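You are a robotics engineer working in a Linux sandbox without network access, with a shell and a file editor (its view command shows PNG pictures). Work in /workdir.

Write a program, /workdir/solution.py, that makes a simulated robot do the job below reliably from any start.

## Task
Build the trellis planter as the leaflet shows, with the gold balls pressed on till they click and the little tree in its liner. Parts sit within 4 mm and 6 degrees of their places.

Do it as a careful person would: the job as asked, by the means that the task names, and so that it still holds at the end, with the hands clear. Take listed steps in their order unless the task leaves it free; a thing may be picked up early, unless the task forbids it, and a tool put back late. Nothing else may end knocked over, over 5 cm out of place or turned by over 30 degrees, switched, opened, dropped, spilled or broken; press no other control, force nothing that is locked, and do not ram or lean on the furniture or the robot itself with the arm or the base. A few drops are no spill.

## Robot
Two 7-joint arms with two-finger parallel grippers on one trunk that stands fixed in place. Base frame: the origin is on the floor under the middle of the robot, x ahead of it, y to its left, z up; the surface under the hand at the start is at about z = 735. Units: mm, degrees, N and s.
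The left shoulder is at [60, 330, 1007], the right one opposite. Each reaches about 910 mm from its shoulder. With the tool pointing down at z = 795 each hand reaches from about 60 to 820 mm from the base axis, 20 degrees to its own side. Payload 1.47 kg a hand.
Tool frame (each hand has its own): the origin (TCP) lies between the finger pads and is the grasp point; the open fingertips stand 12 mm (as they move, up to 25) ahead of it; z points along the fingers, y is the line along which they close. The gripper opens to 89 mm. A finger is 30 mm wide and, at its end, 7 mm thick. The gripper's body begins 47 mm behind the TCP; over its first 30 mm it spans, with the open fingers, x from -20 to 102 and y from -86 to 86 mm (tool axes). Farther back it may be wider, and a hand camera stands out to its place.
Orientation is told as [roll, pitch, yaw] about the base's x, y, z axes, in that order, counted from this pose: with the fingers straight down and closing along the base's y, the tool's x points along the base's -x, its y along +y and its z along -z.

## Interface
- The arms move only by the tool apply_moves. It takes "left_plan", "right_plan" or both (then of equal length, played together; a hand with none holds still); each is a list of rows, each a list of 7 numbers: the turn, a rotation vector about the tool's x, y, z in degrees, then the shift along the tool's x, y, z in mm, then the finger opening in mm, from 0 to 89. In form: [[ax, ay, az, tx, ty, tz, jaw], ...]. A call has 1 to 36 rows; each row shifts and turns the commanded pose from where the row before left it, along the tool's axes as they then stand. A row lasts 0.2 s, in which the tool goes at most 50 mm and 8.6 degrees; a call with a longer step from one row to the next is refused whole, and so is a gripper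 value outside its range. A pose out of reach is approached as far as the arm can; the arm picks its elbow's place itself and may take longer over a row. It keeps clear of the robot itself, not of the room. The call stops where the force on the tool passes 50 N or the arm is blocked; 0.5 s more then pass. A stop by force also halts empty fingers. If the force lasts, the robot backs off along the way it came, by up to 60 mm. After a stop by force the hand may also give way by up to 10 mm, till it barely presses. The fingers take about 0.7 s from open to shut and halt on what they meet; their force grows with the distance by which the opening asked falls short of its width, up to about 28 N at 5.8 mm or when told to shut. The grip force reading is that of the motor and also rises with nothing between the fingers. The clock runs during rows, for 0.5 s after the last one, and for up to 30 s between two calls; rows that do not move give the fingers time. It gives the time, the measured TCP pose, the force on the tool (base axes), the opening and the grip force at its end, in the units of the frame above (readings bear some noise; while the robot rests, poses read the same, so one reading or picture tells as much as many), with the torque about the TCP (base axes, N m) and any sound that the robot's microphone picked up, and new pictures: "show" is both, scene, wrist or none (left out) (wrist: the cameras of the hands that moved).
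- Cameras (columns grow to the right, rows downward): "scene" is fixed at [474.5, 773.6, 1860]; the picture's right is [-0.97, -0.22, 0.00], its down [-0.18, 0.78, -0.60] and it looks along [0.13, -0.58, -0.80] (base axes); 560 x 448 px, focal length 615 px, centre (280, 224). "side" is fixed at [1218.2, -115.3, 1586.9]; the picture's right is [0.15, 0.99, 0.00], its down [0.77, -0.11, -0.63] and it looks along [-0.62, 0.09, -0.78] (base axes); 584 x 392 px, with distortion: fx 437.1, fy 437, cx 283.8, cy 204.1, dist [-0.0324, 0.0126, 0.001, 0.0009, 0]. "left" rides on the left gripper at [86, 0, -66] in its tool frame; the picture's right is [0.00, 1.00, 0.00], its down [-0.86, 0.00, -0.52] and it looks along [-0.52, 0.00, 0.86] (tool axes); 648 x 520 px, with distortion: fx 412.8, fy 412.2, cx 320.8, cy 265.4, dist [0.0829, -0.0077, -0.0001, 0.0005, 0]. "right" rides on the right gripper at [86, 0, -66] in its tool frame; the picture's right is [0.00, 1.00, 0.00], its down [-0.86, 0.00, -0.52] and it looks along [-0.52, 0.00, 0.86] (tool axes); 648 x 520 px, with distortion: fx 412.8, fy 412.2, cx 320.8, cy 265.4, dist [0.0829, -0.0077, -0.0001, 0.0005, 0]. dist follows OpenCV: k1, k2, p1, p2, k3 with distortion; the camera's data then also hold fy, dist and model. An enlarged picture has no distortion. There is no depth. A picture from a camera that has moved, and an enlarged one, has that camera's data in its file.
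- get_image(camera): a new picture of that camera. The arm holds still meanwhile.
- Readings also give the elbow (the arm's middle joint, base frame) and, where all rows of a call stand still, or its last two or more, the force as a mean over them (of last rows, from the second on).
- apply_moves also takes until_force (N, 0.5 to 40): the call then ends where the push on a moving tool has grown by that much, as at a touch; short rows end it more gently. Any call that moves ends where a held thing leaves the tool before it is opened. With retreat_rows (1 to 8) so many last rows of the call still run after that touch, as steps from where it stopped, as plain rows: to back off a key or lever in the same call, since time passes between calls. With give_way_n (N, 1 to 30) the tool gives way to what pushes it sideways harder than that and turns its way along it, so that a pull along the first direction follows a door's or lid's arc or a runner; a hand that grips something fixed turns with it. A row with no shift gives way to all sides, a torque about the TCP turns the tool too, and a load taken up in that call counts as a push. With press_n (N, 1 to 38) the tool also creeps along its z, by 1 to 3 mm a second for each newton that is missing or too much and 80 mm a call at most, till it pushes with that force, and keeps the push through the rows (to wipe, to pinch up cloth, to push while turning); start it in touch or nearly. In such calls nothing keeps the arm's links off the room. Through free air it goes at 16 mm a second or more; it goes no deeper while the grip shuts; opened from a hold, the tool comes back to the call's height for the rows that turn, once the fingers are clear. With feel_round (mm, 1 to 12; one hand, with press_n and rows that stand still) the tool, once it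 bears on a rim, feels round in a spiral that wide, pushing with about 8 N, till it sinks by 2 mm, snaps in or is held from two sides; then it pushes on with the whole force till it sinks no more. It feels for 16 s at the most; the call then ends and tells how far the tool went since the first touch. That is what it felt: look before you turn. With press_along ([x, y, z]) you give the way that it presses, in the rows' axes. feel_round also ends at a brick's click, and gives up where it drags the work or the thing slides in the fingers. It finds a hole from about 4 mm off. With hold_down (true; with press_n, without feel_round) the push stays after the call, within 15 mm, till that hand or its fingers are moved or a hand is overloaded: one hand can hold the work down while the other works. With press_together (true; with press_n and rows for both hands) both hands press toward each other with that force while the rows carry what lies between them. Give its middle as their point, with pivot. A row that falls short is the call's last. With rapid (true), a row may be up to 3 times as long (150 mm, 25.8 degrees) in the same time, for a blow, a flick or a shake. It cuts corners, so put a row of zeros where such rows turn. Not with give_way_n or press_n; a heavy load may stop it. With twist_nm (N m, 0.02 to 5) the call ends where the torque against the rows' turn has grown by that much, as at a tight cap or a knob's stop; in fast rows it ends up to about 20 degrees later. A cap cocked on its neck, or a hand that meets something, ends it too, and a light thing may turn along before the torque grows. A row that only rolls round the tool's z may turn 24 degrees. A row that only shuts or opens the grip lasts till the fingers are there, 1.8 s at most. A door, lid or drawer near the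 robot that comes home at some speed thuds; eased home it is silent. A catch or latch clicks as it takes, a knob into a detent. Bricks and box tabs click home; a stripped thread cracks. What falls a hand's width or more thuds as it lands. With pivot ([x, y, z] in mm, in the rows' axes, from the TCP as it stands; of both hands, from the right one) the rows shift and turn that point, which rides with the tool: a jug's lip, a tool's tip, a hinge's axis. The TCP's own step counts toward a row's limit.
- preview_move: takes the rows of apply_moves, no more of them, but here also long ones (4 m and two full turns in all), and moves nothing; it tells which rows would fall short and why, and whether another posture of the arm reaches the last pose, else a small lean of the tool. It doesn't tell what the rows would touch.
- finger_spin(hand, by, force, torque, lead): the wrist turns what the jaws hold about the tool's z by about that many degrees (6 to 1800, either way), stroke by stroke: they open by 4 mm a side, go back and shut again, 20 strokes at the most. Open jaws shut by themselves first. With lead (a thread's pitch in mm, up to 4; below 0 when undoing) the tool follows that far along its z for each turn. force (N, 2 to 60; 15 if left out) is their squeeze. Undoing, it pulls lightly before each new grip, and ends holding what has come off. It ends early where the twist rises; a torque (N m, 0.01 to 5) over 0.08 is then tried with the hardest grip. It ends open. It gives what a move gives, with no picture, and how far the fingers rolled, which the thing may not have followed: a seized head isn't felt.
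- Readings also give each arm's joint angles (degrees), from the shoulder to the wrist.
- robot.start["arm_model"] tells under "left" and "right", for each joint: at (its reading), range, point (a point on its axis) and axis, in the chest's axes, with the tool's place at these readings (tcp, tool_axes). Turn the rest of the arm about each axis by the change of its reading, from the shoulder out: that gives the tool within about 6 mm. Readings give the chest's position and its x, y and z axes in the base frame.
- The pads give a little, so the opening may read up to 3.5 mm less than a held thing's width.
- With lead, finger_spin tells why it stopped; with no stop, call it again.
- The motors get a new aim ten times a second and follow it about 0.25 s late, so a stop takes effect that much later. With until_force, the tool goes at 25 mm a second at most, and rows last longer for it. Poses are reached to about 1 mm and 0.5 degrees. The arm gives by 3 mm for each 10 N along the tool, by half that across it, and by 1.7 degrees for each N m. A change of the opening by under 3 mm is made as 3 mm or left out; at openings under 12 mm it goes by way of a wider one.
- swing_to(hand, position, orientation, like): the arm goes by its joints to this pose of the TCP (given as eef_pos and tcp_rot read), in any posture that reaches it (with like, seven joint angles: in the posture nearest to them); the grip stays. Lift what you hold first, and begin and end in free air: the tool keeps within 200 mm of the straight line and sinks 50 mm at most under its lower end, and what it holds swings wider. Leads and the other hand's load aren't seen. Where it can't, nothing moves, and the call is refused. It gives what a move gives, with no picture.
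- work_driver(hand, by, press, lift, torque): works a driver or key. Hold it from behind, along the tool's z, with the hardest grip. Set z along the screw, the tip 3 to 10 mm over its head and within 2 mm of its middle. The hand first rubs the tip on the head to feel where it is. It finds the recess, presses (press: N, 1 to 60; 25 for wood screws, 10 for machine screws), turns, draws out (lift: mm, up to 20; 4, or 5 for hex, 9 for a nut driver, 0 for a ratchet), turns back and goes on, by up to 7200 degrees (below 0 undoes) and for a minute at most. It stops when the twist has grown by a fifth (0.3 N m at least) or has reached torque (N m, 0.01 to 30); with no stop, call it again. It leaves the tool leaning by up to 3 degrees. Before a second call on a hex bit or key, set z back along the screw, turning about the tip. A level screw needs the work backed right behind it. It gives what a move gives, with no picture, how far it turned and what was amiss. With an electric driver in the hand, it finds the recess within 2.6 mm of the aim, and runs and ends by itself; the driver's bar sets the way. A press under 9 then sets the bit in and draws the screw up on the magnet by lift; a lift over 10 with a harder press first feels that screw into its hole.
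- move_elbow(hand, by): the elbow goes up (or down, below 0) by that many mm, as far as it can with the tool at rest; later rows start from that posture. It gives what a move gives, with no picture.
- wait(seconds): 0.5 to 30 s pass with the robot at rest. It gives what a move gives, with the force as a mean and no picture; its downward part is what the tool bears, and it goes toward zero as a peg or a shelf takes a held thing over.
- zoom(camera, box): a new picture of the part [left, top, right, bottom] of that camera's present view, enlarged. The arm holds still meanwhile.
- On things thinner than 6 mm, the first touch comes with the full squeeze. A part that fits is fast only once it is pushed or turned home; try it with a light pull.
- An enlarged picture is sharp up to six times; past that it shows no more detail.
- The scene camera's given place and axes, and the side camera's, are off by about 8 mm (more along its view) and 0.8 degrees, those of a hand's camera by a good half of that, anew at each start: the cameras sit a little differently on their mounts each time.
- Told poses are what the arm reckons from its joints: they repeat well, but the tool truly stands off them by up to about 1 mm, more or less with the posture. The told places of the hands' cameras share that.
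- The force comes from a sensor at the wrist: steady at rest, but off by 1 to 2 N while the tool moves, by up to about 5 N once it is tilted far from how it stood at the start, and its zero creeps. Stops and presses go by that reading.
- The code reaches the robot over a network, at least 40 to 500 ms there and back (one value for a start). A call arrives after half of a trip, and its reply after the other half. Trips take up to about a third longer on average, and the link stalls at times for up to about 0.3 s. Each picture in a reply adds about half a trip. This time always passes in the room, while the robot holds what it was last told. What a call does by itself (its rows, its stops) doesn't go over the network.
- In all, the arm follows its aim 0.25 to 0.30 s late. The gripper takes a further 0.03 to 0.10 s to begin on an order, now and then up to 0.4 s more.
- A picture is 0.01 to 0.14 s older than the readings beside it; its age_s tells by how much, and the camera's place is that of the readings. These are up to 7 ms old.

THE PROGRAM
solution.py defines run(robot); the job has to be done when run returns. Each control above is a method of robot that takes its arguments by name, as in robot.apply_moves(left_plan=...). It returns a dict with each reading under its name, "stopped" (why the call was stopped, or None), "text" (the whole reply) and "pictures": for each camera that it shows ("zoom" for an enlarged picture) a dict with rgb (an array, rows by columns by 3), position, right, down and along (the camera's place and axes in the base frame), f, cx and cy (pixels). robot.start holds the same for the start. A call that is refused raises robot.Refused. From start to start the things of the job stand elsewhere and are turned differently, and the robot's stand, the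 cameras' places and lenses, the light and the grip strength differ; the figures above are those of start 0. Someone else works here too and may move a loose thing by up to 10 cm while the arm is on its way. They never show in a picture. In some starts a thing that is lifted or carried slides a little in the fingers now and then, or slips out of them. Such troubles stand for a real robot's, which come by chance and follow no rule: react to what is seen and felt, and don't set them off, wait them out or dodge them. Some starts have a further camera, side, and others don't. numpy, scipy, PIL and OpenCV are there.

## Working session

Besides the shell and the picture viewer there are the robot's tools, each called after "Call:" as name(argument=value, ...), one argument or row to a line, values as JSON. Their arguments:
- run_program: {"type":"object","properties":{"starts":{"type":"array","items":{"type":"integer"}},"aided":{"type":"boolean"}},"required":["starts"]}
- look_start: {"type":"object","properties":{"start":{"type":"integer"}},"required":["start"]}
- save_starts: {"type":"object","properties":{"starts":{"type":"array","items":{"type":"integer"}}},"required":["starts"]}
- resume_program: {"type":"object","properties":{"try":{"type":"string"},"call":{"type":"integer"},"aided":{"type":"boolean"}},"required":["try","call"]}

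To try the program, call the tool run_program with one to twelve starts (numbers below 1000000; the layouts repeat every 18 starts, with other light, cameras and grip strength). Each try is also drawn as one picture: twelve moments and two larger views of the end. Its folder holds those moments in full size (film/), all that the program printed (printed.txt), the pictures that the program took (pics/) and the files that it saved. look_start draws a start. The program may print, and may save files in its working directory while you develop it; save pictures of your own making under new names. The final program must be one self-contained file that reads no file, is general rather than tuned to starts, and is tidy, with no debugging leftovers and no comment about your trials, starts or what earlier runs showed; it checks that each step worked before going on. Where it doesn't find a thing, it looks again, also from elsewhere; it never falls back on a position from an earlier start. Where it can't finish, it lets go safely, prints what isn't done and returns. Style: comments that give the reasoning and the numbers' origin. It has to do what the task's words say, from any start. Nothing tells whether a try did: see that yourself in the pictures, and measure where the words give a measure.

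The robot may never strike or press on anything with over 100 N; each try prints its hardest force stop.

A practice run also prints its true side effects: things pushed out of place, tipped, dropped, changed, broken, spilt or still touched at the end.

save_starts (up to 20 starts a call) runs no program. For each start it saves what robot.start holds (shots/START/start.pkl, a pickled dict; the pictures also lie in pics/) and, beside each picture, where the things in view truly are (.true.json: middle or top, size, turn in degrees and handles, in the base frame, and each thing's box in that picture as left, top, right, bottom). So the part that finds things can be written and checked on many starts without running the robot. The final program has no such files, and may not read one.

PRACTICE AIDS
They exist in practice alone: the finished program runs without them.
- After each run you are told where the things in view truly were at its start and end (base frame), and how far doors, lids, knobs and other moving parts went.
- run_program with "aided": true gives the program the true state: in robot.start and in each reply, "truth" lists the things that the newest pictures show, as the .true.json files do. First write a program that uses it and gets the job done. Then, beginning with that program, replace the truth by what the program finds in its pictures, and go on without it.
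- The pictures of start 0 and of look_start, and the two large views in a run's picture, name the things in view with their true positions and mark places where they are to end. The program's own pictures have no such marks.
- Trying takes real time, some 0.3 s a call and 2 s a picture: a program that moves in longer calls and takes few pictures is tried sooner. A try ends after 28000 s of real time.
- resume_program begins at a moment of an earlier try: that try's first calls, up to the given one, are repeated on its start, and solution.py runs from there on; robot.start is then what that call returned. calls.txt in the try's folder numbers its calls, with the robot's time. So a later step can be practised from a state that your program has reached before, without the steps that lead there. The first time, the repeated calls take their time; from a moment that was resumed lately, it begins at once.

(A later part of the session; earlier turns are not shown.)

Call:
run_program(
  starts=[60,61,62,63,64,65,66,67,68,69,70,71],
)

```text
start 60: the program ran to its end; ended at 1138 s after 578 calls; force stops 0; side effects: none; picture: runs/014_start60/film.png
truly, at the start (base frame, mm): grooved post middle [560.0, -282.0, 813.0], turned -90.0 degrees; grooved post middle [560.0, -334.0, 813.0], turned -90.0 degrees; grooved post middle [560.0, -386.0, 813.0], turned -90.0 degrees; grooved post middle [560.0, -438.0, 813.0], turned -90.0 degrees; trellis panel middle [625.0, 170.0, 794.0], turned -90.0 degrees; trellis panel middle [683.0, 170.0, 794.0], turned -90.0 degrees; trellis panel middle [741.0, 170.0, 794.0], turned -90.0 degrees; trellis panel middle [799.0, 170.0, 794.0], turned -90.0 degrees; planter rim middle [794.0, -110.0, 763.0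], turned -90.0 degrees; zinc liner middle [697.0, -266.0, 805.0], turned 2.0 degrees; silk box tree middle [779.0, -430.0, 853.0], turned -170.0 degrees; ball finial middle [682.0, 51.0, 761.0], turned 80.0 degrees; ball finial middle [636.0, 327.0, 746.0], turned 25.0 degrees; ball finial middle [771.0, 9.0, 761.0], turned 158.0 degrees; ball finial middle [601.0, 1.0, 761.0], turned -132.0 degrees; serviette middle [731.0, 697.0, 751.0], its own corners [[751.0, 772.0, 736.0], [805.0, 651.0, 736.0], [763.0, 596.0, 736.0], [659.0, 744.0, 736.0]], 25% lying open
truly, at the end (base frame, mm): grooved post middle [557.0, -52.0, 819.0], turned -90.0 degrees; grooved post middle [673.0, -168.0, 819.0], turned -90.0 degrees; grooved post middle [557.0, -168.0, 819.0], turned -90.0 degrees; grooved post middle [673.0, -52.0, 819.0], turned -90.0 degrees; trellis panel middle [673.0, -110.0, 816.0], turned -90.0 degrees; trellis panel middle [558.0, -110.0, 816.0], turned 90.0 degrees; trellis panel middle [616.0, -52.0, 816.0], turned 0.0 degrees; trellis panel middle [616.0, -168.0, 816.0], turned 0.0 degrees; planter rim middle [615.0, -110.0, 871.0], turned 0.0 degrees; zinc liner middle [615.0, -110.0, 827.0], turned 93.0 degrees; silk box tree middle [616.0, -110.0, 880.0], turned -95.0 degrees; ball finial middle [557.0, -52.0, 893.0], turned -40.0 degrees; ball finial middle [674.0, -168.0, 893.0], turned -50.0 degrees; ball finial middle [557.0, -168.0, 893.0], turned 108.0 degrees; ball finial middle [673.0, -52.0, 893.0], turned -86.0 degrees
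Looking again, as the fingers read 0.0 mm, which is no ball.
The planter is built.

start 61: the program ran to its end; ended at 947 s after 482 calls; force stops 0; side effects: none; picture: runs/014_start61/film.png
truly, at the start (base frame, mm): grooved post middle [560.0, -182.0, 813.0], turned -90.0 degrees; grooved post middle [560.0, -234.0, 813.0], turned -90.0 degrees; grooved post middle [560.0, -286.0, 813.0], turned -90.0 degrees; grooved post middle [560.0, -338.0, 813.0], turned -90.0 degrees; trellis panel middle [625.0, 270.0, 794.0], turned -90.0 degrees; trellis panel middle [683.0, 270.0, 794.0], turned -90.0 degrees; trellis panel middle [741.0, 270.0, 794.0], turned -90.0 degrees; trellis panel middle [799.0, 270.0, 794.0], turned -90.0 degrees; planter rim middle [794.0, -10.0, 763.0], turned -90.0 degrees; zinc liner middle [701.0, -160.0, 805.0], turned -109.0 degrees; silk box tree middle [735.0, -342.0, 853.0], turned 97.0 degrees; ball finial middle [729.0, 101.0, 761.0], turned -122.0 degrees; ball finial middle [682.0, 116.0, 761.0], turned -117.0 degrees; ball finial middle [847.0, 177.0, 761.0], turned -72.0 degrees; ball finial middle [625.0, 146.0, 761.0], turned -23.0 degrees; planter base middle [615.0, -10.0, 756.0], turned -90.0 degrees
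truly, at the end (base frame, mm): grooved post middle [674.0, -68.0, 819.0], turned -90.0 degrees; grooved post middle [557.0, -68.0, 819.0], turned -90.0 degrees; grooved post middle [673.0, 48.0, 819.0], turned -90.0 degrees; grooved post middle [557.0, 48.0, 819.0], turned 0.0 degrees; trellis panel middle [557.0, -10.0, 816.0], turned -90.0 degrees; trellis panel middle [616.0, 48.0, 816.0], turned 0.0 degrees; trellis panel middle [616.0, -68.0, 816.0], turned 0.0 degrees; trellis panel middle [674.0, -10.0, 816.0], turned -90.0 degrees; planter rim middle [616.0, -10.0, 871.0], turned 180.0 degrees; zinc liner middle [615.0, -11.0, 827.0], turned -21.0 degrees; silk box tree middle [614.0, -10.0, 880.0], turned 82.0 degrees; ball finial middle [673.0, 48.0, 893.0], turned -91.0 degrees; ball finial middle [557.0, -68.0, 893.0], turned -116.0 degrees; ball finial middle [674.0, -68.0, 893.0], turned -87.0 degrees; ball finial middle [557.0, 48.0, 893.0], turned 158.0 degrees
The planter is built.

start 62: the program ran to its end; ended at 1079 s after 511 calls; force stops 0; side effects: none; picture: runs/014_start62/film.png
truly, at the start (base frame, mm): grooved post middle [560.0, -232.0, 813.0], turned -90.0 degrees; grooved post middle [560.0, -284.0, 813.0], turned -90.0 degrees; grooved post middle [560.0, -336.0, 813.0], turned -90.0 degrees; grooved post middle [560.0, -388.0, 813.0], turned -90.0 degrees; trellis panel middle [625.0, 220.0, 794.0], turned -90.0 degrees; trellis panel middle [683.0, 220.0, 794.0], turned -90.0 degrees; trellis panel middle [741.0, 220.0, 794.0], turned -90.0 degrees; trellis panel middle [799.0, 220.0, 794.0], turned -90.0 degrees; planter rim middle [794.0, -60.0, 763.0], turned -90.0 degrees; zinc liner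 middle [685.0, -244.0, 805.0], turned -120.0 degrees; silk box tree middle [743.0, -411.0, 853.0], turned 43.0 degrees; ball finial middle [626.0, 397.0, 746.0], turned -156.0 degrees; ball finial middle [574.0, 179.0, 761.0], turned -63.0 degrees; ball finial middle [541.0, 309.0, 751.0], turned -18.0 degrees; ball finial middle [774.0, 309.0, 751.0], turned -97.0 degrees; planter base middle [615.0, -60.0, 756.0], turned -90.0 degrees
truly, at the end (base frame, mm): grooved post middle [674.0, -2.0, 819.0], turned -90.0 degrees; grooved post middle [674.0, -118.0, 819.0], turned -90.0 degrees; grooved post middle [557.0, -118.0, 819.0], turned -90.0 degrees; grooved post middle [558.0, -2.0, 819.0], turned 0.0 degrees; trellis panel middle [558.0, -60.0, 816.0], turned -90.0 degrees; trellis panel middle [616.0, -2.0, 816.0], turned 0.0 degrees; trellis panel middle [616.0, -119.0, 816.0], turned 0.0 degrees; trellis panel middle [674.0, -60.0, 816.0], turned -90.0 degrees; planter rim middle [616.0, -60.0, 871.0], turned 0.0 degrees; zinc liner middle [615.0, -61.0, 827.0], turned 13.0 degrees; silk box tree middle [615.0, -62.0, 880.0], turned -17.0 degrees; ball finial middle [674.0, -118.0, 893.0], turned 92.0 degrees; ball finial middle [557.0, -118.0, 893.0], turned -19.0 degrees; ball finial middle [558.0, -2.0, 893.0], turned -91.0 degrees; ball finial middle [674.0, -2.0, 893.0], turned -141.0 degrees
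The planter is built.

start 63: the program ran to its end; ended at 968 s after 474 calls; force stops 0; side effects: none; picture: runs/014_start63/film.png
truly, at the start (base frame, mm): grooved post middle [560.0, -182.0, 813.0], turned -90.0 degrees; grooved post middle [560.0, -234.0, 813.0], turned -90.0 degrees; grooved post middle [560.0, -286.0, 813.0], turned -90.0 degrees; grooved post middle [560.0, -338.0, 813.0], turned -90.0 degrees; trellis panel middle [625.0, 270.0, 794.0], turned -90.0 degrees; trellis panel middle [683.0, 270.0, 794.0], turned -90.0 degrees; trellis panel middle [741.0, 270.0, 794.0], turned -90.0 degrees; trellis panel middle [799.0, 270.0, 794.0], turned -90.0 degrees; planter rim middle [794.0, -10.0, 763.0], turned -90.0 degrees; zinc liner middle [750.0, -159.0, 805.0], turned 18.0 degrees; silk box tree middle [685.0, -317.0, 853.0], turned -117.0 degrees; ball finial middle [662.0, 169.0, 761.0], turned 137.0 degrees; ball finial middle [731.0, 121.0, 761.0], turned 79.0 degrees; ball finial middle [528.0, 97.0, 761.0], turned 12.0 degrees; ball finial middle [806.0, 100.0, 761.0], turned -153.0 degrees; serviette middle [731.0, 797.0, 751.0], its own corners [[751.0, 872.0, 736.0], [805.0, 751.0, 736.0], [763.0, 696.0, 736.0], [659.0, 844.0, 736.0]], 25% lying open
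truly, at the end (base frame, mm): grooved post middle [673.0, -68.0, 819.0], turned -90.0 degrees; grooved post middle [557.0, -68.0, 819.0], turned -90.0 degrees; grooved post middle [673.0, 48.0, 819.0], turned -180.0 degrees; grooved post middle [557.0, 48.0, 819.0], turned 0.0 degrees; trellis panel middle [558.0, -10.0, 816.0], turned -90.0 degrees; trellis panel middle [616.0, 48.0, 816.0], turned 0.0 degrees; trellis panel middle [616.0, -68.0, 816.0], turned 0.0 degrees; trellis panel middle [674.0, -10.0, 816.0], turned -90.0 degrees; planter rim middle [616.0, -10.0, 871.0], turned -180.0 degrees; zinc liner middle [616.0, -10.0, 827.0], turned 47.0 degrees; silk box tree middle [616.0, -9.0, 880.0], turned 168.0 degrees; ball finial middle [557.0, 48.0, 893.0], turned 139.0 degrees; ball finial middle [557.0, -68.0, 893.0], turned 63.0 degrees; ball finial middle [673.0, 48.0, 893.0], turned 88.0 degrees; ball finial middle [673.0, -68.0, 893.0], turned 162.0 degrees
The planter is built.

start 64: the program ran to its end; ended at 935 s after 488 calls; force stops 0; side effects: none; picture: runs/014_start64/film.png
truly, at the start (base frame, mm): grooved post middle [560.0, -82.0, 813.0], turned -90.0 degrees; grooved post middle [560.0, -134.0, 813.0], turned -90.0 degrees; grooved post middle [560.0, -186.0, 813.0], turned -90.0 degrees; grooved post middle [560.0, -238.0, 813.0], turned -90.0 degrees; trellis panel middle [625.0, 370.0, 794.0], turned -90.0 degrees; trellis panel middle [683.0, 370.0, 794.0], turned -90.0 degrees; trellis panel middle [741.0, 370.0, 794.0], turned -90.0 degrees; trellis panel middle [799.0, 370.0, 794.0], turned -90.0 degrees; planter rim middle [794.0, 90.0, 763.0], turned -90.0 degrees; zinc liner middle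 [666.0, -101.0, 805.0], turned 162.0 degrees; silk box tree middle [794.0, -154.0, 853.0], turned -165.0 degrees; ball finial middle [606.0, 459.0, 751.0], turned 123.0 degrees; ball finial middle [632.0, 279.0, 761.0], turned 35.0 degrees; ball finial middle [729.0, 233.0, 761.0], turned -72.0 degrees; ball finial middle [521.0, -20.0, 761.0], turned -135.0 degrees
truly, at the end (base frame, mm): grooved post middle [673.0, 148.0, 819.0], turned -90.0 degrees; grooved post middle [557.0, 148.0, 819.0], turned -90.0 degrees; grooved post middle [557.0, 32.0, 819.0], turned 0.0 degrees; grooved post middle [673.0, 32.0, 819.0], turned -179.0 degrees; trellis panel middle [616.0, 31.0, 816.0], turned 0.0 degrees; trellis panel middle [557.0, 89.0, 816.0], turned -90.0 degrees; trellis panel middle [616.0, 148.0, 816.0], turned 0.0 degrees; trellis panel middle [673.0, 90.0, 816.0], turned 90.0 degrees; planter rim middle [615.0, 90.0, 871.0], turned -90.0 degrees; zinc liner middle [615.0, 91.0, 827.0], turned -155.0 degrees; silk box tree middle [615.0, 90.0, 880.0], turned -150.0 degrees; ball finial middle [558.0, 148.0, 893.0], turned -42.0 degrees; ball finial middle [557.0, 32.0, 893.0], turned -38.0 degrees; ball finial middle [673.0, 148.0, 893.0], turned 37.0 degrees; ball finial middle [673.0, 32.0, 893.0], turned 149.0 degrees
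The planter is built.

start 65: the program ran to its end; ended at 1090 s after 550 calls; force stops 0; side effects: none; picture: runs/014_start65/film.png
truly, at the start (base frame, mm): grooved post middle [560.0, -182.0, 813.0], turned -90.0 degrees; grooved post middle [560.0, -234.0, 813.0], turned -90.0 degrees; grooved post middle [560.0, -286.0, 813.0], turned -90.0 degrees; grooved post middle [560.0, -338.0, 813.0], turned -90.0 degrees; trellis panel middle [625.0, 270.0, 794.0], turned -90.0 degrees; trellis panel middle [683.0, 270.0, 794.0], turned -90.0 degrees; trellis panel middle [741.0, 270.0, 794.0], turned -90.0 degrees; trellis panel middle [799.0, 270.0, 794.0], turned -90.0 degrees; planter rim middle [794.0, -10.0, 763.0], turned -90.0 degrees; zinc liner middle [801.0, -266.0, 805.0], turned 41.0 degrees; silk box tree middle [644.0, -338.0, 853.0], turned 16.0 degrees; ball finial middle [544.0, 341.0, 761.0], turned -57.0 degrees; ball finial middle [618.0, 190.0, 761.0], turned -25.0 degrees; ball finial middle [594.0, 94.0, 761.0], turned -108.0 degrees; ball finial middle [743.0, 140.0, 761.0], turned -130.0 degrees; planter base middle [615.0, -10.0, 756.0], turned -90.0 degrees
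truly, at the end (base frame, mm): grooved post middle [557.0, 48.0, 819.0], turned 0.0 degrees; grooved post middle [673.0, 48.0, 819.0], turned 0.0 degrees; grooved post middle [673.0, -68.0, 819.0], turned -90.0 degrees; grooved post middle [557.0, -68.0, 819.0], turned -90.0 degrees; trellis panel middle [558.0, -10.0, 816.0], turned -90.0 degrees; trellis panel middle [616.0, 47.0, 816.0], turned 0.0 degrees; trellis panel middle [616.0, -68.0, 816.0], turned 0.0 degrees; trellis panel middle [674.0, -11.0, 816.0], turned -90.0 degrees; planter rim middle [616.0, -11.0, 871.0], turned 0.0 degrees; zinc liner middle [615.0, -10.0, 827.0], turned 10.0 degrees; silk box tree middle [614.0, -10.0, 880.0], turned -59.0 degrees; ball finial middle [557.0, 48.0, 893.0], turned -150.0 degrees; ball finial middle [557.0, -68.0, 893.0], turned 9.0 degrees; ball finial middle [673.0, -68.0, 893.0], turned 14.0 degrees; ball finial middle [673.0, 48.0, 893.0], turned -130.0 degrees
Looking again, as the post is not where it was put.
The planter is built.

start 66: the program ran to its end; ended at 1077 s after 475 calls; force stops 0; side effects: none; picture: runs/014_start66/film.png
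truly, at the start (base frame, mm): grooved post middle [560.0, -82.0, 813.0], turned -90.0 degrees; grooved post middle [560.0, -134.0, 813.0], turned -90.0 degrees; grooved post middle [560.0, -186.0, 813.0], turned -90.0 degrees; grooved post middle [560.0, -238.0, 813.0], turned -90.0 degrees; trellis panel middle [625.0, 370.0, 794.0], turned -90.0 degrees; trellis panel middle [683.0, 370.0, 794.0], turned -90.0 degrees; trellis panel middle [741.0, 370.0, 794.0], turned -90.0 degrees; trellis panel middle [799.0, 370.0, 794.0], turned -90.0 degrees; planter rim middle [794.0, 90.0, 763.0], turned -90.0 degrees; zinc liner middle [738.0, -62.0, 805.0], turned 167.0 degrees; silk box tree middle [684.0, -240.0, 853.0], turned -5.0 degrees; ball finial middle [585.0, 386.0, 761.0], turned -128.0 degrees; ball finial middle [566.0, 195.0, 761.0], turned 147.0 degrees; ball finial middle [709.0, 258.0, 761.0], turned 32.0 degrees; ball finial middle [607.0, -55.0, 761.0], turned -10.0 degrees; planter base middle [615.0, 90.0, 756.0], turned -90.0 degrees
truly, at the end (base frame, mm): grooved post middle [673.0, 148.0, 819.0], turned -90.0 degrees; grooved post middle [557.0, 32.0, 819.0], turned 0.0 degrees; grooved post middle [557.0, 148.0, 819.0], turned -180.0 degrees; grooved post middle [673.0, 32.0, 819.0], turned 180.0 degrees; trellis panel middle [616.0, 32.0, 816.0], turned 0.0 degrees; trellis panel middle [557.0, 89.0, 816.0], turned -90.0 degrees; trellis panel middle [616.0, 148.0, 816.0], turned 0.0 degrees; trellis panel middle [673.0, 89.0, 816.0], turned 90.0 degrees; planter rim middle [615.0, 89.0, 871.0], turned 180.0 degrees; zinc liner middle [616.0, 91.0, 827.0], turned -163.0 degrees; silk box tree middle [615.0, 90.0, 880.0], turned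 -80.0 degrees; ball finial middle [557.0, 32.0, 893.0], turned 143.0 degrees; ball finial middle [673.0, 32.0, 893.0], turned -106.0 degrees; ball finial middle [673.0, 148.0, 893.0], turned 92.0 degrees; ball finial middle [557.0, 148.0, 893.0], turned 7.0 degrees
The planter is built.

start 67: the program ran to its end; ended at 1297 s after 629 calls; force stops 0; side effects: none; picture: runs/014_start67/film.png
truly, at the start (base frame, mm): grooved post middle [560.0, -182.0, 813.0], turned -90.0 degrees; grooved post middle [560.0, -234.0, 813.0], turned -90.0 degrees; grooved post middle [560.0, -286.0, 813.0], turned -90.0 degrees; grooved post middle [560.0, -338.0, 813.0], turned -90.0 degrees; trellis panel middle [625.0, 270.0, 794.0], turned -90.0 degrees; trellis panel middle [683.0, 270.0, 794.0], turned -90.0 degrees; trellis panel middle [741.0, 270.0, 794.0], turned -90.0 degrees; trellis panel middle [799.0, 270.0, 794.0], turned -90.0 degrees; planter rim middle [794.0, -10.0, 763.0], turned -90.0 degrees; zinc liner middle [797.0, -269.0, 805.0], turned -52.0 degrees; silk box tree middle [652.0, -350.0, 853.0], turned -58.0 degrees; ball finial middle [524.0, 341.0, 761.0], turned 150.0 degrees; ball finial middle [604.0, 368.0, 746.0], turned -178.0 degrees; ball finial middle [598.0, 182.0, 761.0], turned 36.0 degrees; ball finial middle [663.0, 168.0, 761.0], turned -89.0 degrees; planter base middle [615.0, -10.0, 756.0], turned -90.0 degrees
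truly, at the end (base frame, mm): grooved post middle [674.0, -68.0, 819.0], turned -90.0 degrees; grooved post middle [557.0, 48.0, 819.0], turned 0.0 degrees; grooved post middle [557.0, -68.0, 819.0], turned -90.0 degrees; grooved post middle [674.0, 48.0, 819.0], turned 0.0 degrees; trellis panel middle [616.0, 48.0, 816.0], turned 0.0 degrees; trellis panel middle [557.0, -10.0, 816.0], turned -90.0 degrees; trellis panel middle [616.0, -69.0, 816.0], turned 0.0 degrees; trellis panel middle [674.0, -11.0, 816.0], turned -90.0 degrees; planter rim middle [616.0, -11.0, 871.0], turned -90.0 degrees; zinc liner middle [615.0, -9.0, 827.0], turned -7.0 degrees; silk box tree middle [615.0, -11.0, 880.0], turned -59.0 degrees; ball finial middle [557.0, 48.0, 893.0], turned -176.0 degrees; ball finial middle [674.0, -68.0, 893.0], turned -98.0 degrees; ball finial middle [557.0, -68.0, 893.0], turned -25.0 degrees; ball finial middle [674.0, 48.0, 893.0], turned -117.0 degrees
Looking again, as the tree is not where it was put.
The planter is built.

start 68: the program ran to its end; ended at 1274 s after 664 calls; force stops 0; side effects: none; picture: runs/014_start68/film.png
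truly, at the start (base frame, mm): grooved post middle [560.0, -182.0, 813.0], turned -90.0 degrees; grooved post middle [560.0, -234.0, 813.0], turned -90.0 degrees; grooved post middle [560.0, -286.0, 813.0], turned -90.0 degrees; grooved post middle [560.0, -338.0, 813.0], turned -90.0 degrees; trellis panel middle [625.0, 270.0, 794.0], turned -90.0 degrees; trellis panel middle [683.0, 270.0, 794.0], turned -90.0 degrees; trellis panel middle [741.0, 270.0, 794.0], turned -90.0 degrees; trellis panel middle [799.0, 270.0, 794.0], turned -90.0 degrees; planter rim middle [794.0, -10.0, 763.0], turned -90.0 degrees; zinc liner middle [734.0, -160.0, 805.0], turned -66.0 degrees; silk box tree middle [690.0, -342.0, 853.0], turned -178.0 degrees; ball finial middle [709.0, 154.0, 761.0], turned 87.0 degrees; ball finial middle [835.0, 227.0, 761.0], turned -70.0 degrees; ball finial middle [621.0, 442.0, 746.0], turned 148.0 degrees; ball finial middle [573.0, 347.0, 761.0], turned 108.0 degrees; planter base middle [615.0, -10.0, 756.0], turned -90.0 degrees
truly, at the end (base frame, mm): grooved post middle [557.0, 48.0, 819.0], turned 0.0 degrees; grooved post middle [557.0, -68.0, 819.0], turned -91.0 degrees; grooved post middle [673.0, 48.0, 819.0], turned 180.0 degrees; grooved post middle [673.0, -68.0, 819.0], turned -90.0 degrees; trellis panel middle [558.0, -11.0, 816.0], turned -90.0 degrees; trellis panel middle [616.0, 48.0, 816.0], turned 0.0 degrees; trellis panel middle [616.0, -69.0, 816.0], turned 0.0 degrees; trellis panel middle [674.0, -11.0, 816.0], turned -90.0 degrees; planter rim middle [615.0, -10.0, 872.0], turned -180.0 degrees; zinc liner middle [734.0, -160.0, 805.0], turned -66.0 degrees; silk box tree middle [690.0, -342.0, 853.0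], turned -178.0 degrees; ball finial middle [655.0, 85.0, 756.0], turned -31.0 degrees; ball finial middle [673.0, 48.0, 893.0], turned -86.0 degrees; ball finial middle [557.0, 48.0, 893.0], turned 98.0 degrees; ball finial middle [557.0, -68.0, 893.0], turned 92.0 degrees
Looking again, as the ball is no longer where it was.
Looking again, as neither hand can take a ball from where it is.
Looking again, as neither hand can take a ball from where it is.
Looking again, as neither hand can take a ball from where it is.
Looking again, as neither hand can take a ball from where it is.
Looking again, as neither hand can take a ball from where it is.
Stopping, as neither hand can take a ball from where it is.
Not done: 1 x ball not built in, 1 x liner not built in, 1 x tree not built in.

start 69: the program ran to its end; ended at 1023 s after 525 calls; force stops 0; side effects: none; picture: runs/014_start69/film.png
truly, at the start (base frame, mm): grooved post middle [560.0, -232.0, 813.0], turned -90.0 degrees; grooved post middle [560.0, -284.0, 813.0], turned -90.0 degrees; grooved post middle [560.0, -336.0, 813.0], turned -90.0 degrees; grooved post middle [560.0, -388.0, 813.0], turned -90.0 degrees; trellis panel middle [625.0, 220.0, 794.0], turned -90.0 degrees; trellis panel middle [683.0, 220.0, 794.0], turned -90.0 degrees; trellis panel middle [741.0, 220.0, 794.0], turned -90.0 degrees; trellis panel middle [799.0, 220.0, 794.0], turned -90.0 degrees; planter rim middle [794.0, -60.0, 763.0], turned -90.0 degrees; zinc liner middle [707.0, -210.0, 805.0], turned 49.0 degrees; silk box tree middle [723.0, -393.0, 853.0], turned 96.0 degrees; ball finial middle [548.0, 383.0, 746.0], turned -148.0 degrees; ball finial middle [589.0, 90.0, 761.0],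 turned 178.0 degrees; ball finial middle [664.0, 75.0, 761.0], turned -55.0 degrees; ball finial middle [512.0, 138.0, 751.0], turned -12.0 degrees; planter base middle [615.0, -60.0, 756.0], turned -90.0 degrees
truly, at the end (base frame, mm): grooved post middle [557.0, -118.0, 819.0], turned -90.0 degrees; grooved post middle [673.0, -118.0, 819.0], turned -89.0 degrees; grooved post middle [557.0, -2.0, 819.0], turned 0.0 degrees; grooved post middle [673.0, -2.0, 819.0], turned -90.0 degrees; trellis panel middle [616.0, -119.0, 816.0], turned 0.0 degrees; trellis panel middle [616.0, -2.0, 816.0], turned 0.0 degrees; trellis panel middle [557.0, -60.0, 816.0], turned -90.0 degrees; trellis panel middle [673.0, -61.0, 816.0], turned -90.0 degrees; planter rim middle [615.0, -59.0, 871.0], turned -90.0 degrees; zinc liner middle [616.0, -61.0, 827.0], turned 109.0 degrees; silk box tree middle [614.0, -60.0, 880.0], turned 6.0 degrees; ball finial middle [673.0, -2.0, 893.0], turned -82.0 degrees; ball finial middle [557.0, -118.0, 893.0], turned 132.0 degrees; ball finial middle [557.0, -2.0, 893.0], turned 110.0 degrees; ball finial middle [673.0, -118.0, 893.0], turned 63.0 degrees
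The planter is built.

start 70: the program ran to its end; ended at 1070 s after 496 calls; force stops 0; side effects: none; picture: runs/014_start70/film.png
truly, at the start (base frame, mm): grooved post middle [560.0, -132.0, 813.0], turned -90.0 degrees; grooved post middle [560.0, -184.0, 813.0], turned -90.0 degrees; grooved post middle [560.0, -236.0, 813.0], turned -90.0 degrees; grooved post middle [560.0, -288.0, 813.0], turned -90.0 degrees; trellis panel middle [625.0, 320.0, 794.0], turned -90.0 degrees; trellis panel middle [683.0, 320.0, 794.0], turned -90.0 degrees; trellis panel middle [741.0, 320.0, 794.0], turned -90.0 degrees; trellis panel middle [799.0, 320.0, 794.0], turned -90.0 degrees; planter rim middle [794.0, 40.0, 763.0], turned -90.0 degrees; zinc liner middle [788.0, -152.0, 805.0], turned 134.0 degrees; silk box tree middle [643.0, -285.0, 853.0], turned -128.0 degrees; ball finial middle [615.0, 176.0, 761.0], turned 103.0 degrees; ball finial middle [730.0, 200.0, 761.0], turned -98.0 degrees; ball finial middle [534.0, 141.0, 761.0], turned -95.0 degrees; ball finial middle [588.0, 280.0, 761.0], turned 177.0 degrees; planter base middle [615.0, 40.0, 756.0], turned -90.0 degrees
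truly, at the end (base frame, mm): grooved post middle [557.0, 98.0, 819.0], turned 0.0 degrees; grooved post middle [557.0, -18.0, 819.0], turned 0.0 degrees; grooved post middle [673.0, -18.0, 819.0], turned 0.0 degrees; grooved post middle [673.0, 98.0, 819.0], turned 179.0 degrees; trellis panel middle [616.0, -18.0, 816.0], turned 0.0 degrees; trellis panel middle [616.0, 98.0, 816.0], turned 0.0 degrees; trellis panel middle [557.0, 40.0, 816.0], turned -90.0 degrees; trellis panel middle [673.0, 39.0, 816.0], turned -90.0 degrees; planter rim middle [616.0, 40.0, 871.0], turned -180.0 degrees; zinc liner middle [615.0, 40.0, 827.0], turned -151.0 degrees; silk box tree middle [615.0, 38.0, 880.0], turned 128.0 degrees; ball finial middle [557.0, 98.0, 893.0], turned 148.0 degrees; ball finial middle [557.0, -18.0, 893.0], turned -97.0 degrees; ball finial middle [673.0, -18.0, 893.0], turned 11.0 degrees; ball finial middle [673.0, 98.0, 893.0], turned -78.0 degrees
The planter is built.

start 71: the program ran to its end; ended at 1018 s after 502 calls; force stops 0; side effects: none; picture: runs/014_start71/film.png
truly, at the start (base frame, mm): grooved post middle [560.0, -82.0, 813.0], turned -90.0 degrees; grooved post middle [560.0, -134.0, 813.0], turned -90.0 degrees; grooved post middle [560.0, -186.0, 813.0], turned -90.0 degrees; grooved post middle [560.0, -238.0, 813.0], turned -90.0 degrees; trellis panel middle [625.0, 370.0, 794.0], turned -90.0 degrees; trellis panel middle [683.0, 370.0, 794.0], turned -90.0 degrees; trellis panel middle [741.0, 370.0, 794.0], turned -90.0 degrees; trellis panel middle [799.0, 370.0, 794.0], turned -90.0 degrees; planter rim middle [794.0, 90.0, 763.0], turned -90.0 degrees; zinc liner middle [671.0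, -56.0, 805.0], turned -104.0 degrees; silk box tree middle [705.0, -394.0, 775.0], turned -9.0 degrees; ball finial middle [683.0, 219.0, 761.0], turned 162.0 degrees; ball finial middle [630.0, 225.0, 761.0], turned 161.0 degrees; ball finial middle [849.0, 445.0, 761.0], turned -64.0 degrees; ball finial middle [660.0, 270.0, 761.0], turned -62.0 degrees
truly, at the end (base frame, mm): grooved post middle [674.0, 148.0, 819.0], turned -90.0 degrees; grooved post middle [673.0, 32.0, 819.0], turned 180.0 degrees; grooved post middle [557.0, 32.0, 819.0], turned 0.0 degrees; grooved post middle [557.0, 148.0, 819.0], turned -90.0 degrees; trellis panel middle [616.0, 31.0, 816.0], turned 0.0 degrees; trellis panel middle [557.0, 89.0, 816.0], turned -90.0 degrees; trellis panel middle [616.0, 147.0, 816.0], turned 0.0 degrees; trellis panel middle [673.0, 89.0, 816.0], turned 90.0 degrees; planter rim middle [616.0, 89.0, 871.0], turned -180.0 degrees; zinc liner middle [615.0, 90.0, 827.0], turned -122.0 degrees; silk box tree middle [614.0, 90.0, 880.0], turned 38.0 degrees; ball finial middle [557.0, 148.0, 893.0], turned -46.0 degrees; ball finial middle [557.0, 32.0, 893.0], turned -34.0 degrees; ball finial middle [673.0, 32.0, 893.0], turned -49.0 degrees; ball finial middle [674.0, 148.0, 893.0], turned 87.0 degrees
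The planter is built.
```

```bash
cd /workdir && cp solution.py dev/solution_v014.py && cp -r src src_v014 && ls runs/014_start68 && ls runs/014_start68/pics | head -8 && ls runs/014_start68/pics | wc -l && sed -n '1,3p;300,345p' runs/014_start68/calls.txt | cut -c1-200
```

```text
calls.txt
film
film.png
pics
printed.txt
solution.py
000_left.json
000_left.png
000_right.json
000_right.png
000_scene.json
000_scene.png
000_side.json
000_side.png
354
1 1.6 s apply_moves
2 5.0 s swing_to
3 6.4 s apply_moves
300 528.4 s wait
301 528.5 s zoom
302 540.2 s apply_moves
303 541.3 s wait
304 541.3 s get_image
305 543.2 s apply_moves
306 549.2 s apply_moves
307 550.4 s apply_moves
308 553.7 s swing_to
309 556.1 s apply_moves
310 557.1 s wait
311 557.2 s get_image
312 559.4 s apply_moves
313 560.5 s wait
314 560.5 s get_image
315 563.0 s apply_moves
316 564.0 s wait
317 564.1 s get_image
318 566.1 s apply_moves
319 567.2 s wait
320 567.2 s get_image
321 569.7 s apply_moves
322 570.7 s wait
323 570.7 s get_image
324 573.0 s apply_moves
325 574.0 s wait
326 574.1 s get_image
327 578.8 s apply_moves
328 581.8 s swing_to
329 584.2 s apply_moves
330 585.3 s wait
331 585.3 s get_image
332 587.6 s apply_moves
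333 588.6 s wait
334 588.7 s get_image
335 591.1 s apply_moves
336 592.2 s wait
337 592.2 s get_image
338 594.3 s apply_moves
339 595.3 s wait
340 595.4 s get_image
341 597.8 s apply_moves
342 598.9 s wait
343 598.9 s get_image
344 601.4 s apply_moves
345 602.4 s wait
```

View /workdir/runs/014_start68/film.png

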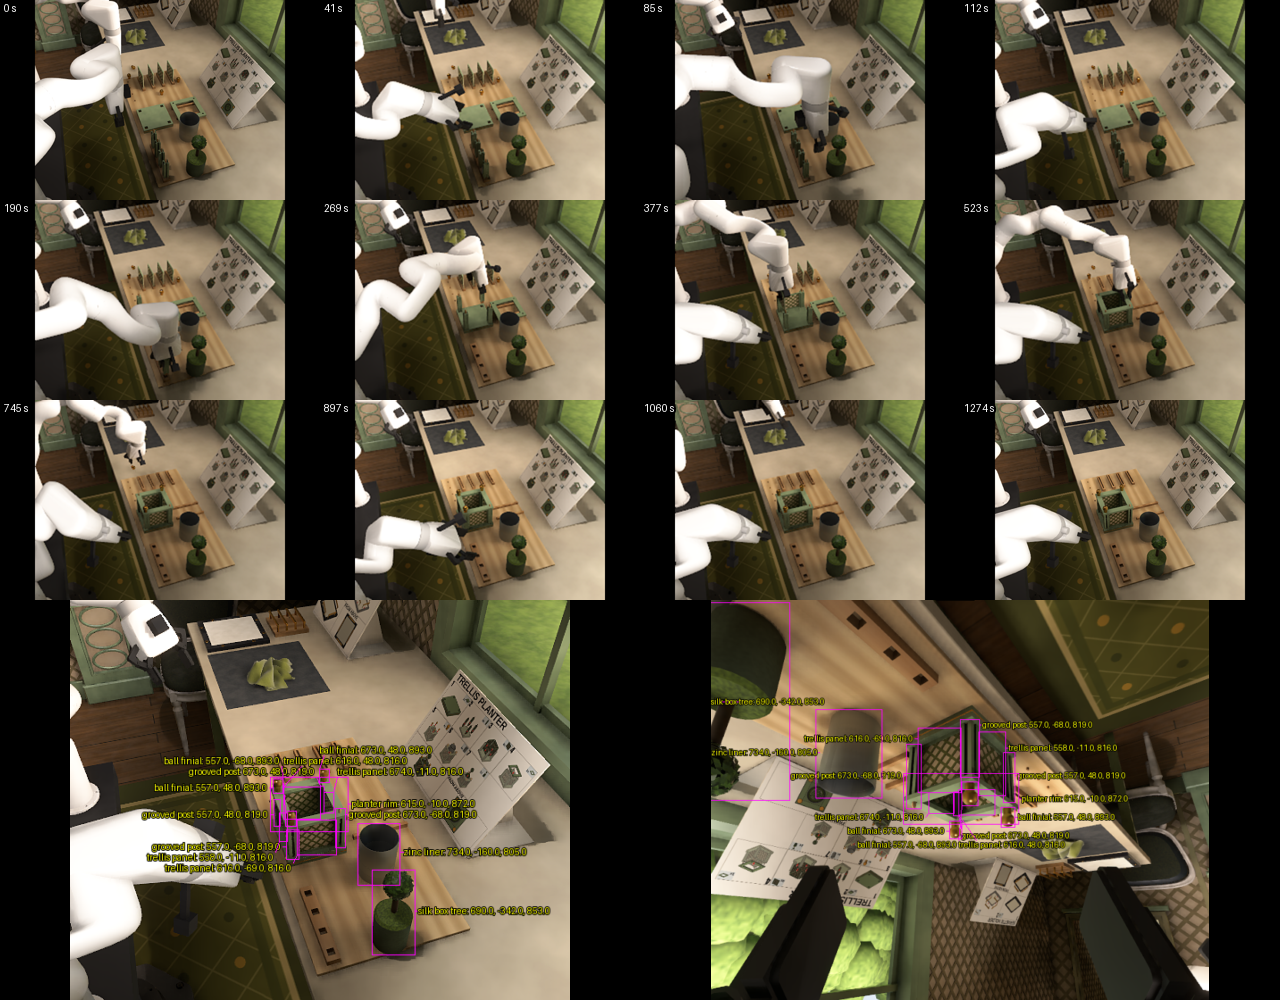

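View /workdir/runs/014_start67/film.png

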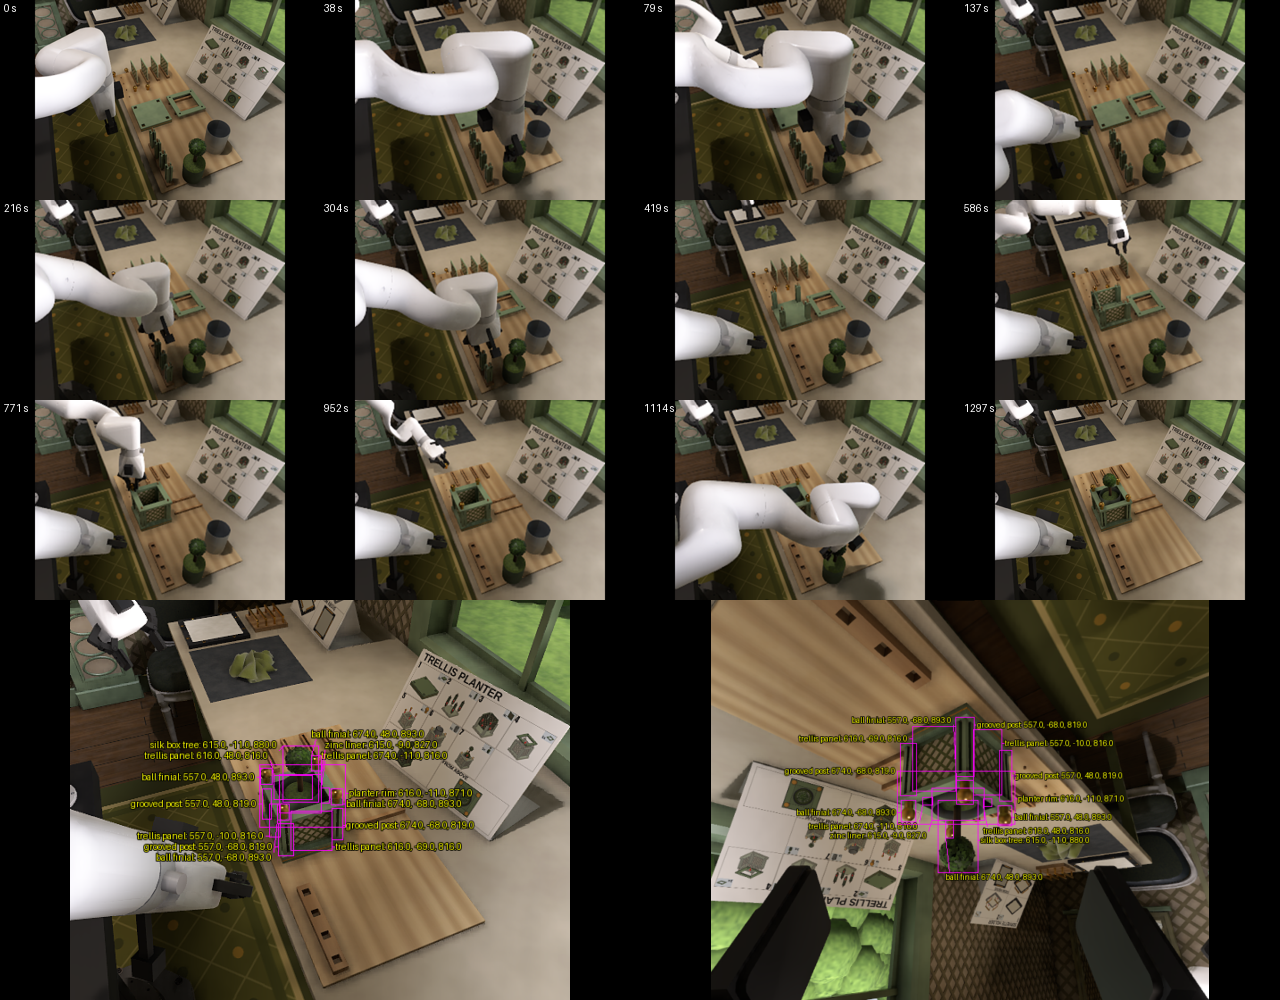

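```bash
cd /workdir/runs/014_start68 && awk '$4=="get_image"||$4=="zoom"{n++; if($1>=285&&$1<=320) print n,$0}' calls.txt; ls pics/*.png | sed -n '80,95p' | tr '\n' ' '; cat pics/001*.json | head -c 900
```

```text
71 288 511.4 s get_image
72 290 512.6 s zoom
73 299 527.3 s get_image
74 301 528.5 s zoom
75 304 541.3 s get_image
76 311 557.2 s get_image
77 314 560.5 s get_image
78 317 564.1 s get_image
79 320 567.2 s get_image
pics/352_left.png pics/355_left.png pics/358_left.png pics/361_left.png pics/364_left.png pics/367_left.png pics/373_right.png pics/376_right.png pics/379_right.png pics/382_right.png pics/385_right.png pics/388_right.png pics/394_left.png pics/396_right.png pics/403_left.png pics/405_zoom.png cat: 'pics/001*.json': No such file or directory
```

```bash
cd /workdir/runs/014_start68/pics && ls *.png | sed -n '66,80p' | tr '\n' ' '; python3 - <<'E'
import cv2,glob,numpy as np
fs=sorted(glob.glob('*.png')); fs=[f for f in fs if not f.startswith('000')]
sel=[fs[i-1] for i in (69,71,73,75,78,79)]; print(sel)
ims=[]
for f in sel:
    im=cv2.resize(cv2.imread(f),(540,433)); cv2.putText(im,f,(5,18),0,.6,(0,255,255),2); ims.append(im)
cv2.imwrite('/tmp/a.png',np.vstack([np.hstack(ims[:3]),np.hstack(ims[3:])]))
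E
```

```text
283_zoom.png 286_left.png 288_right.png 296_left.png 298_zoom.png 308_left.png 310_zoom.png 313_left.png 315_right.png 327_left.png 329_zoom.png 339_left.png 341_zoom.png 344_left.png 352_left.png ['313_left.png', '327_left.png', '339_left.png', '344_left.png', '358_left.png', '361_left.png']
```

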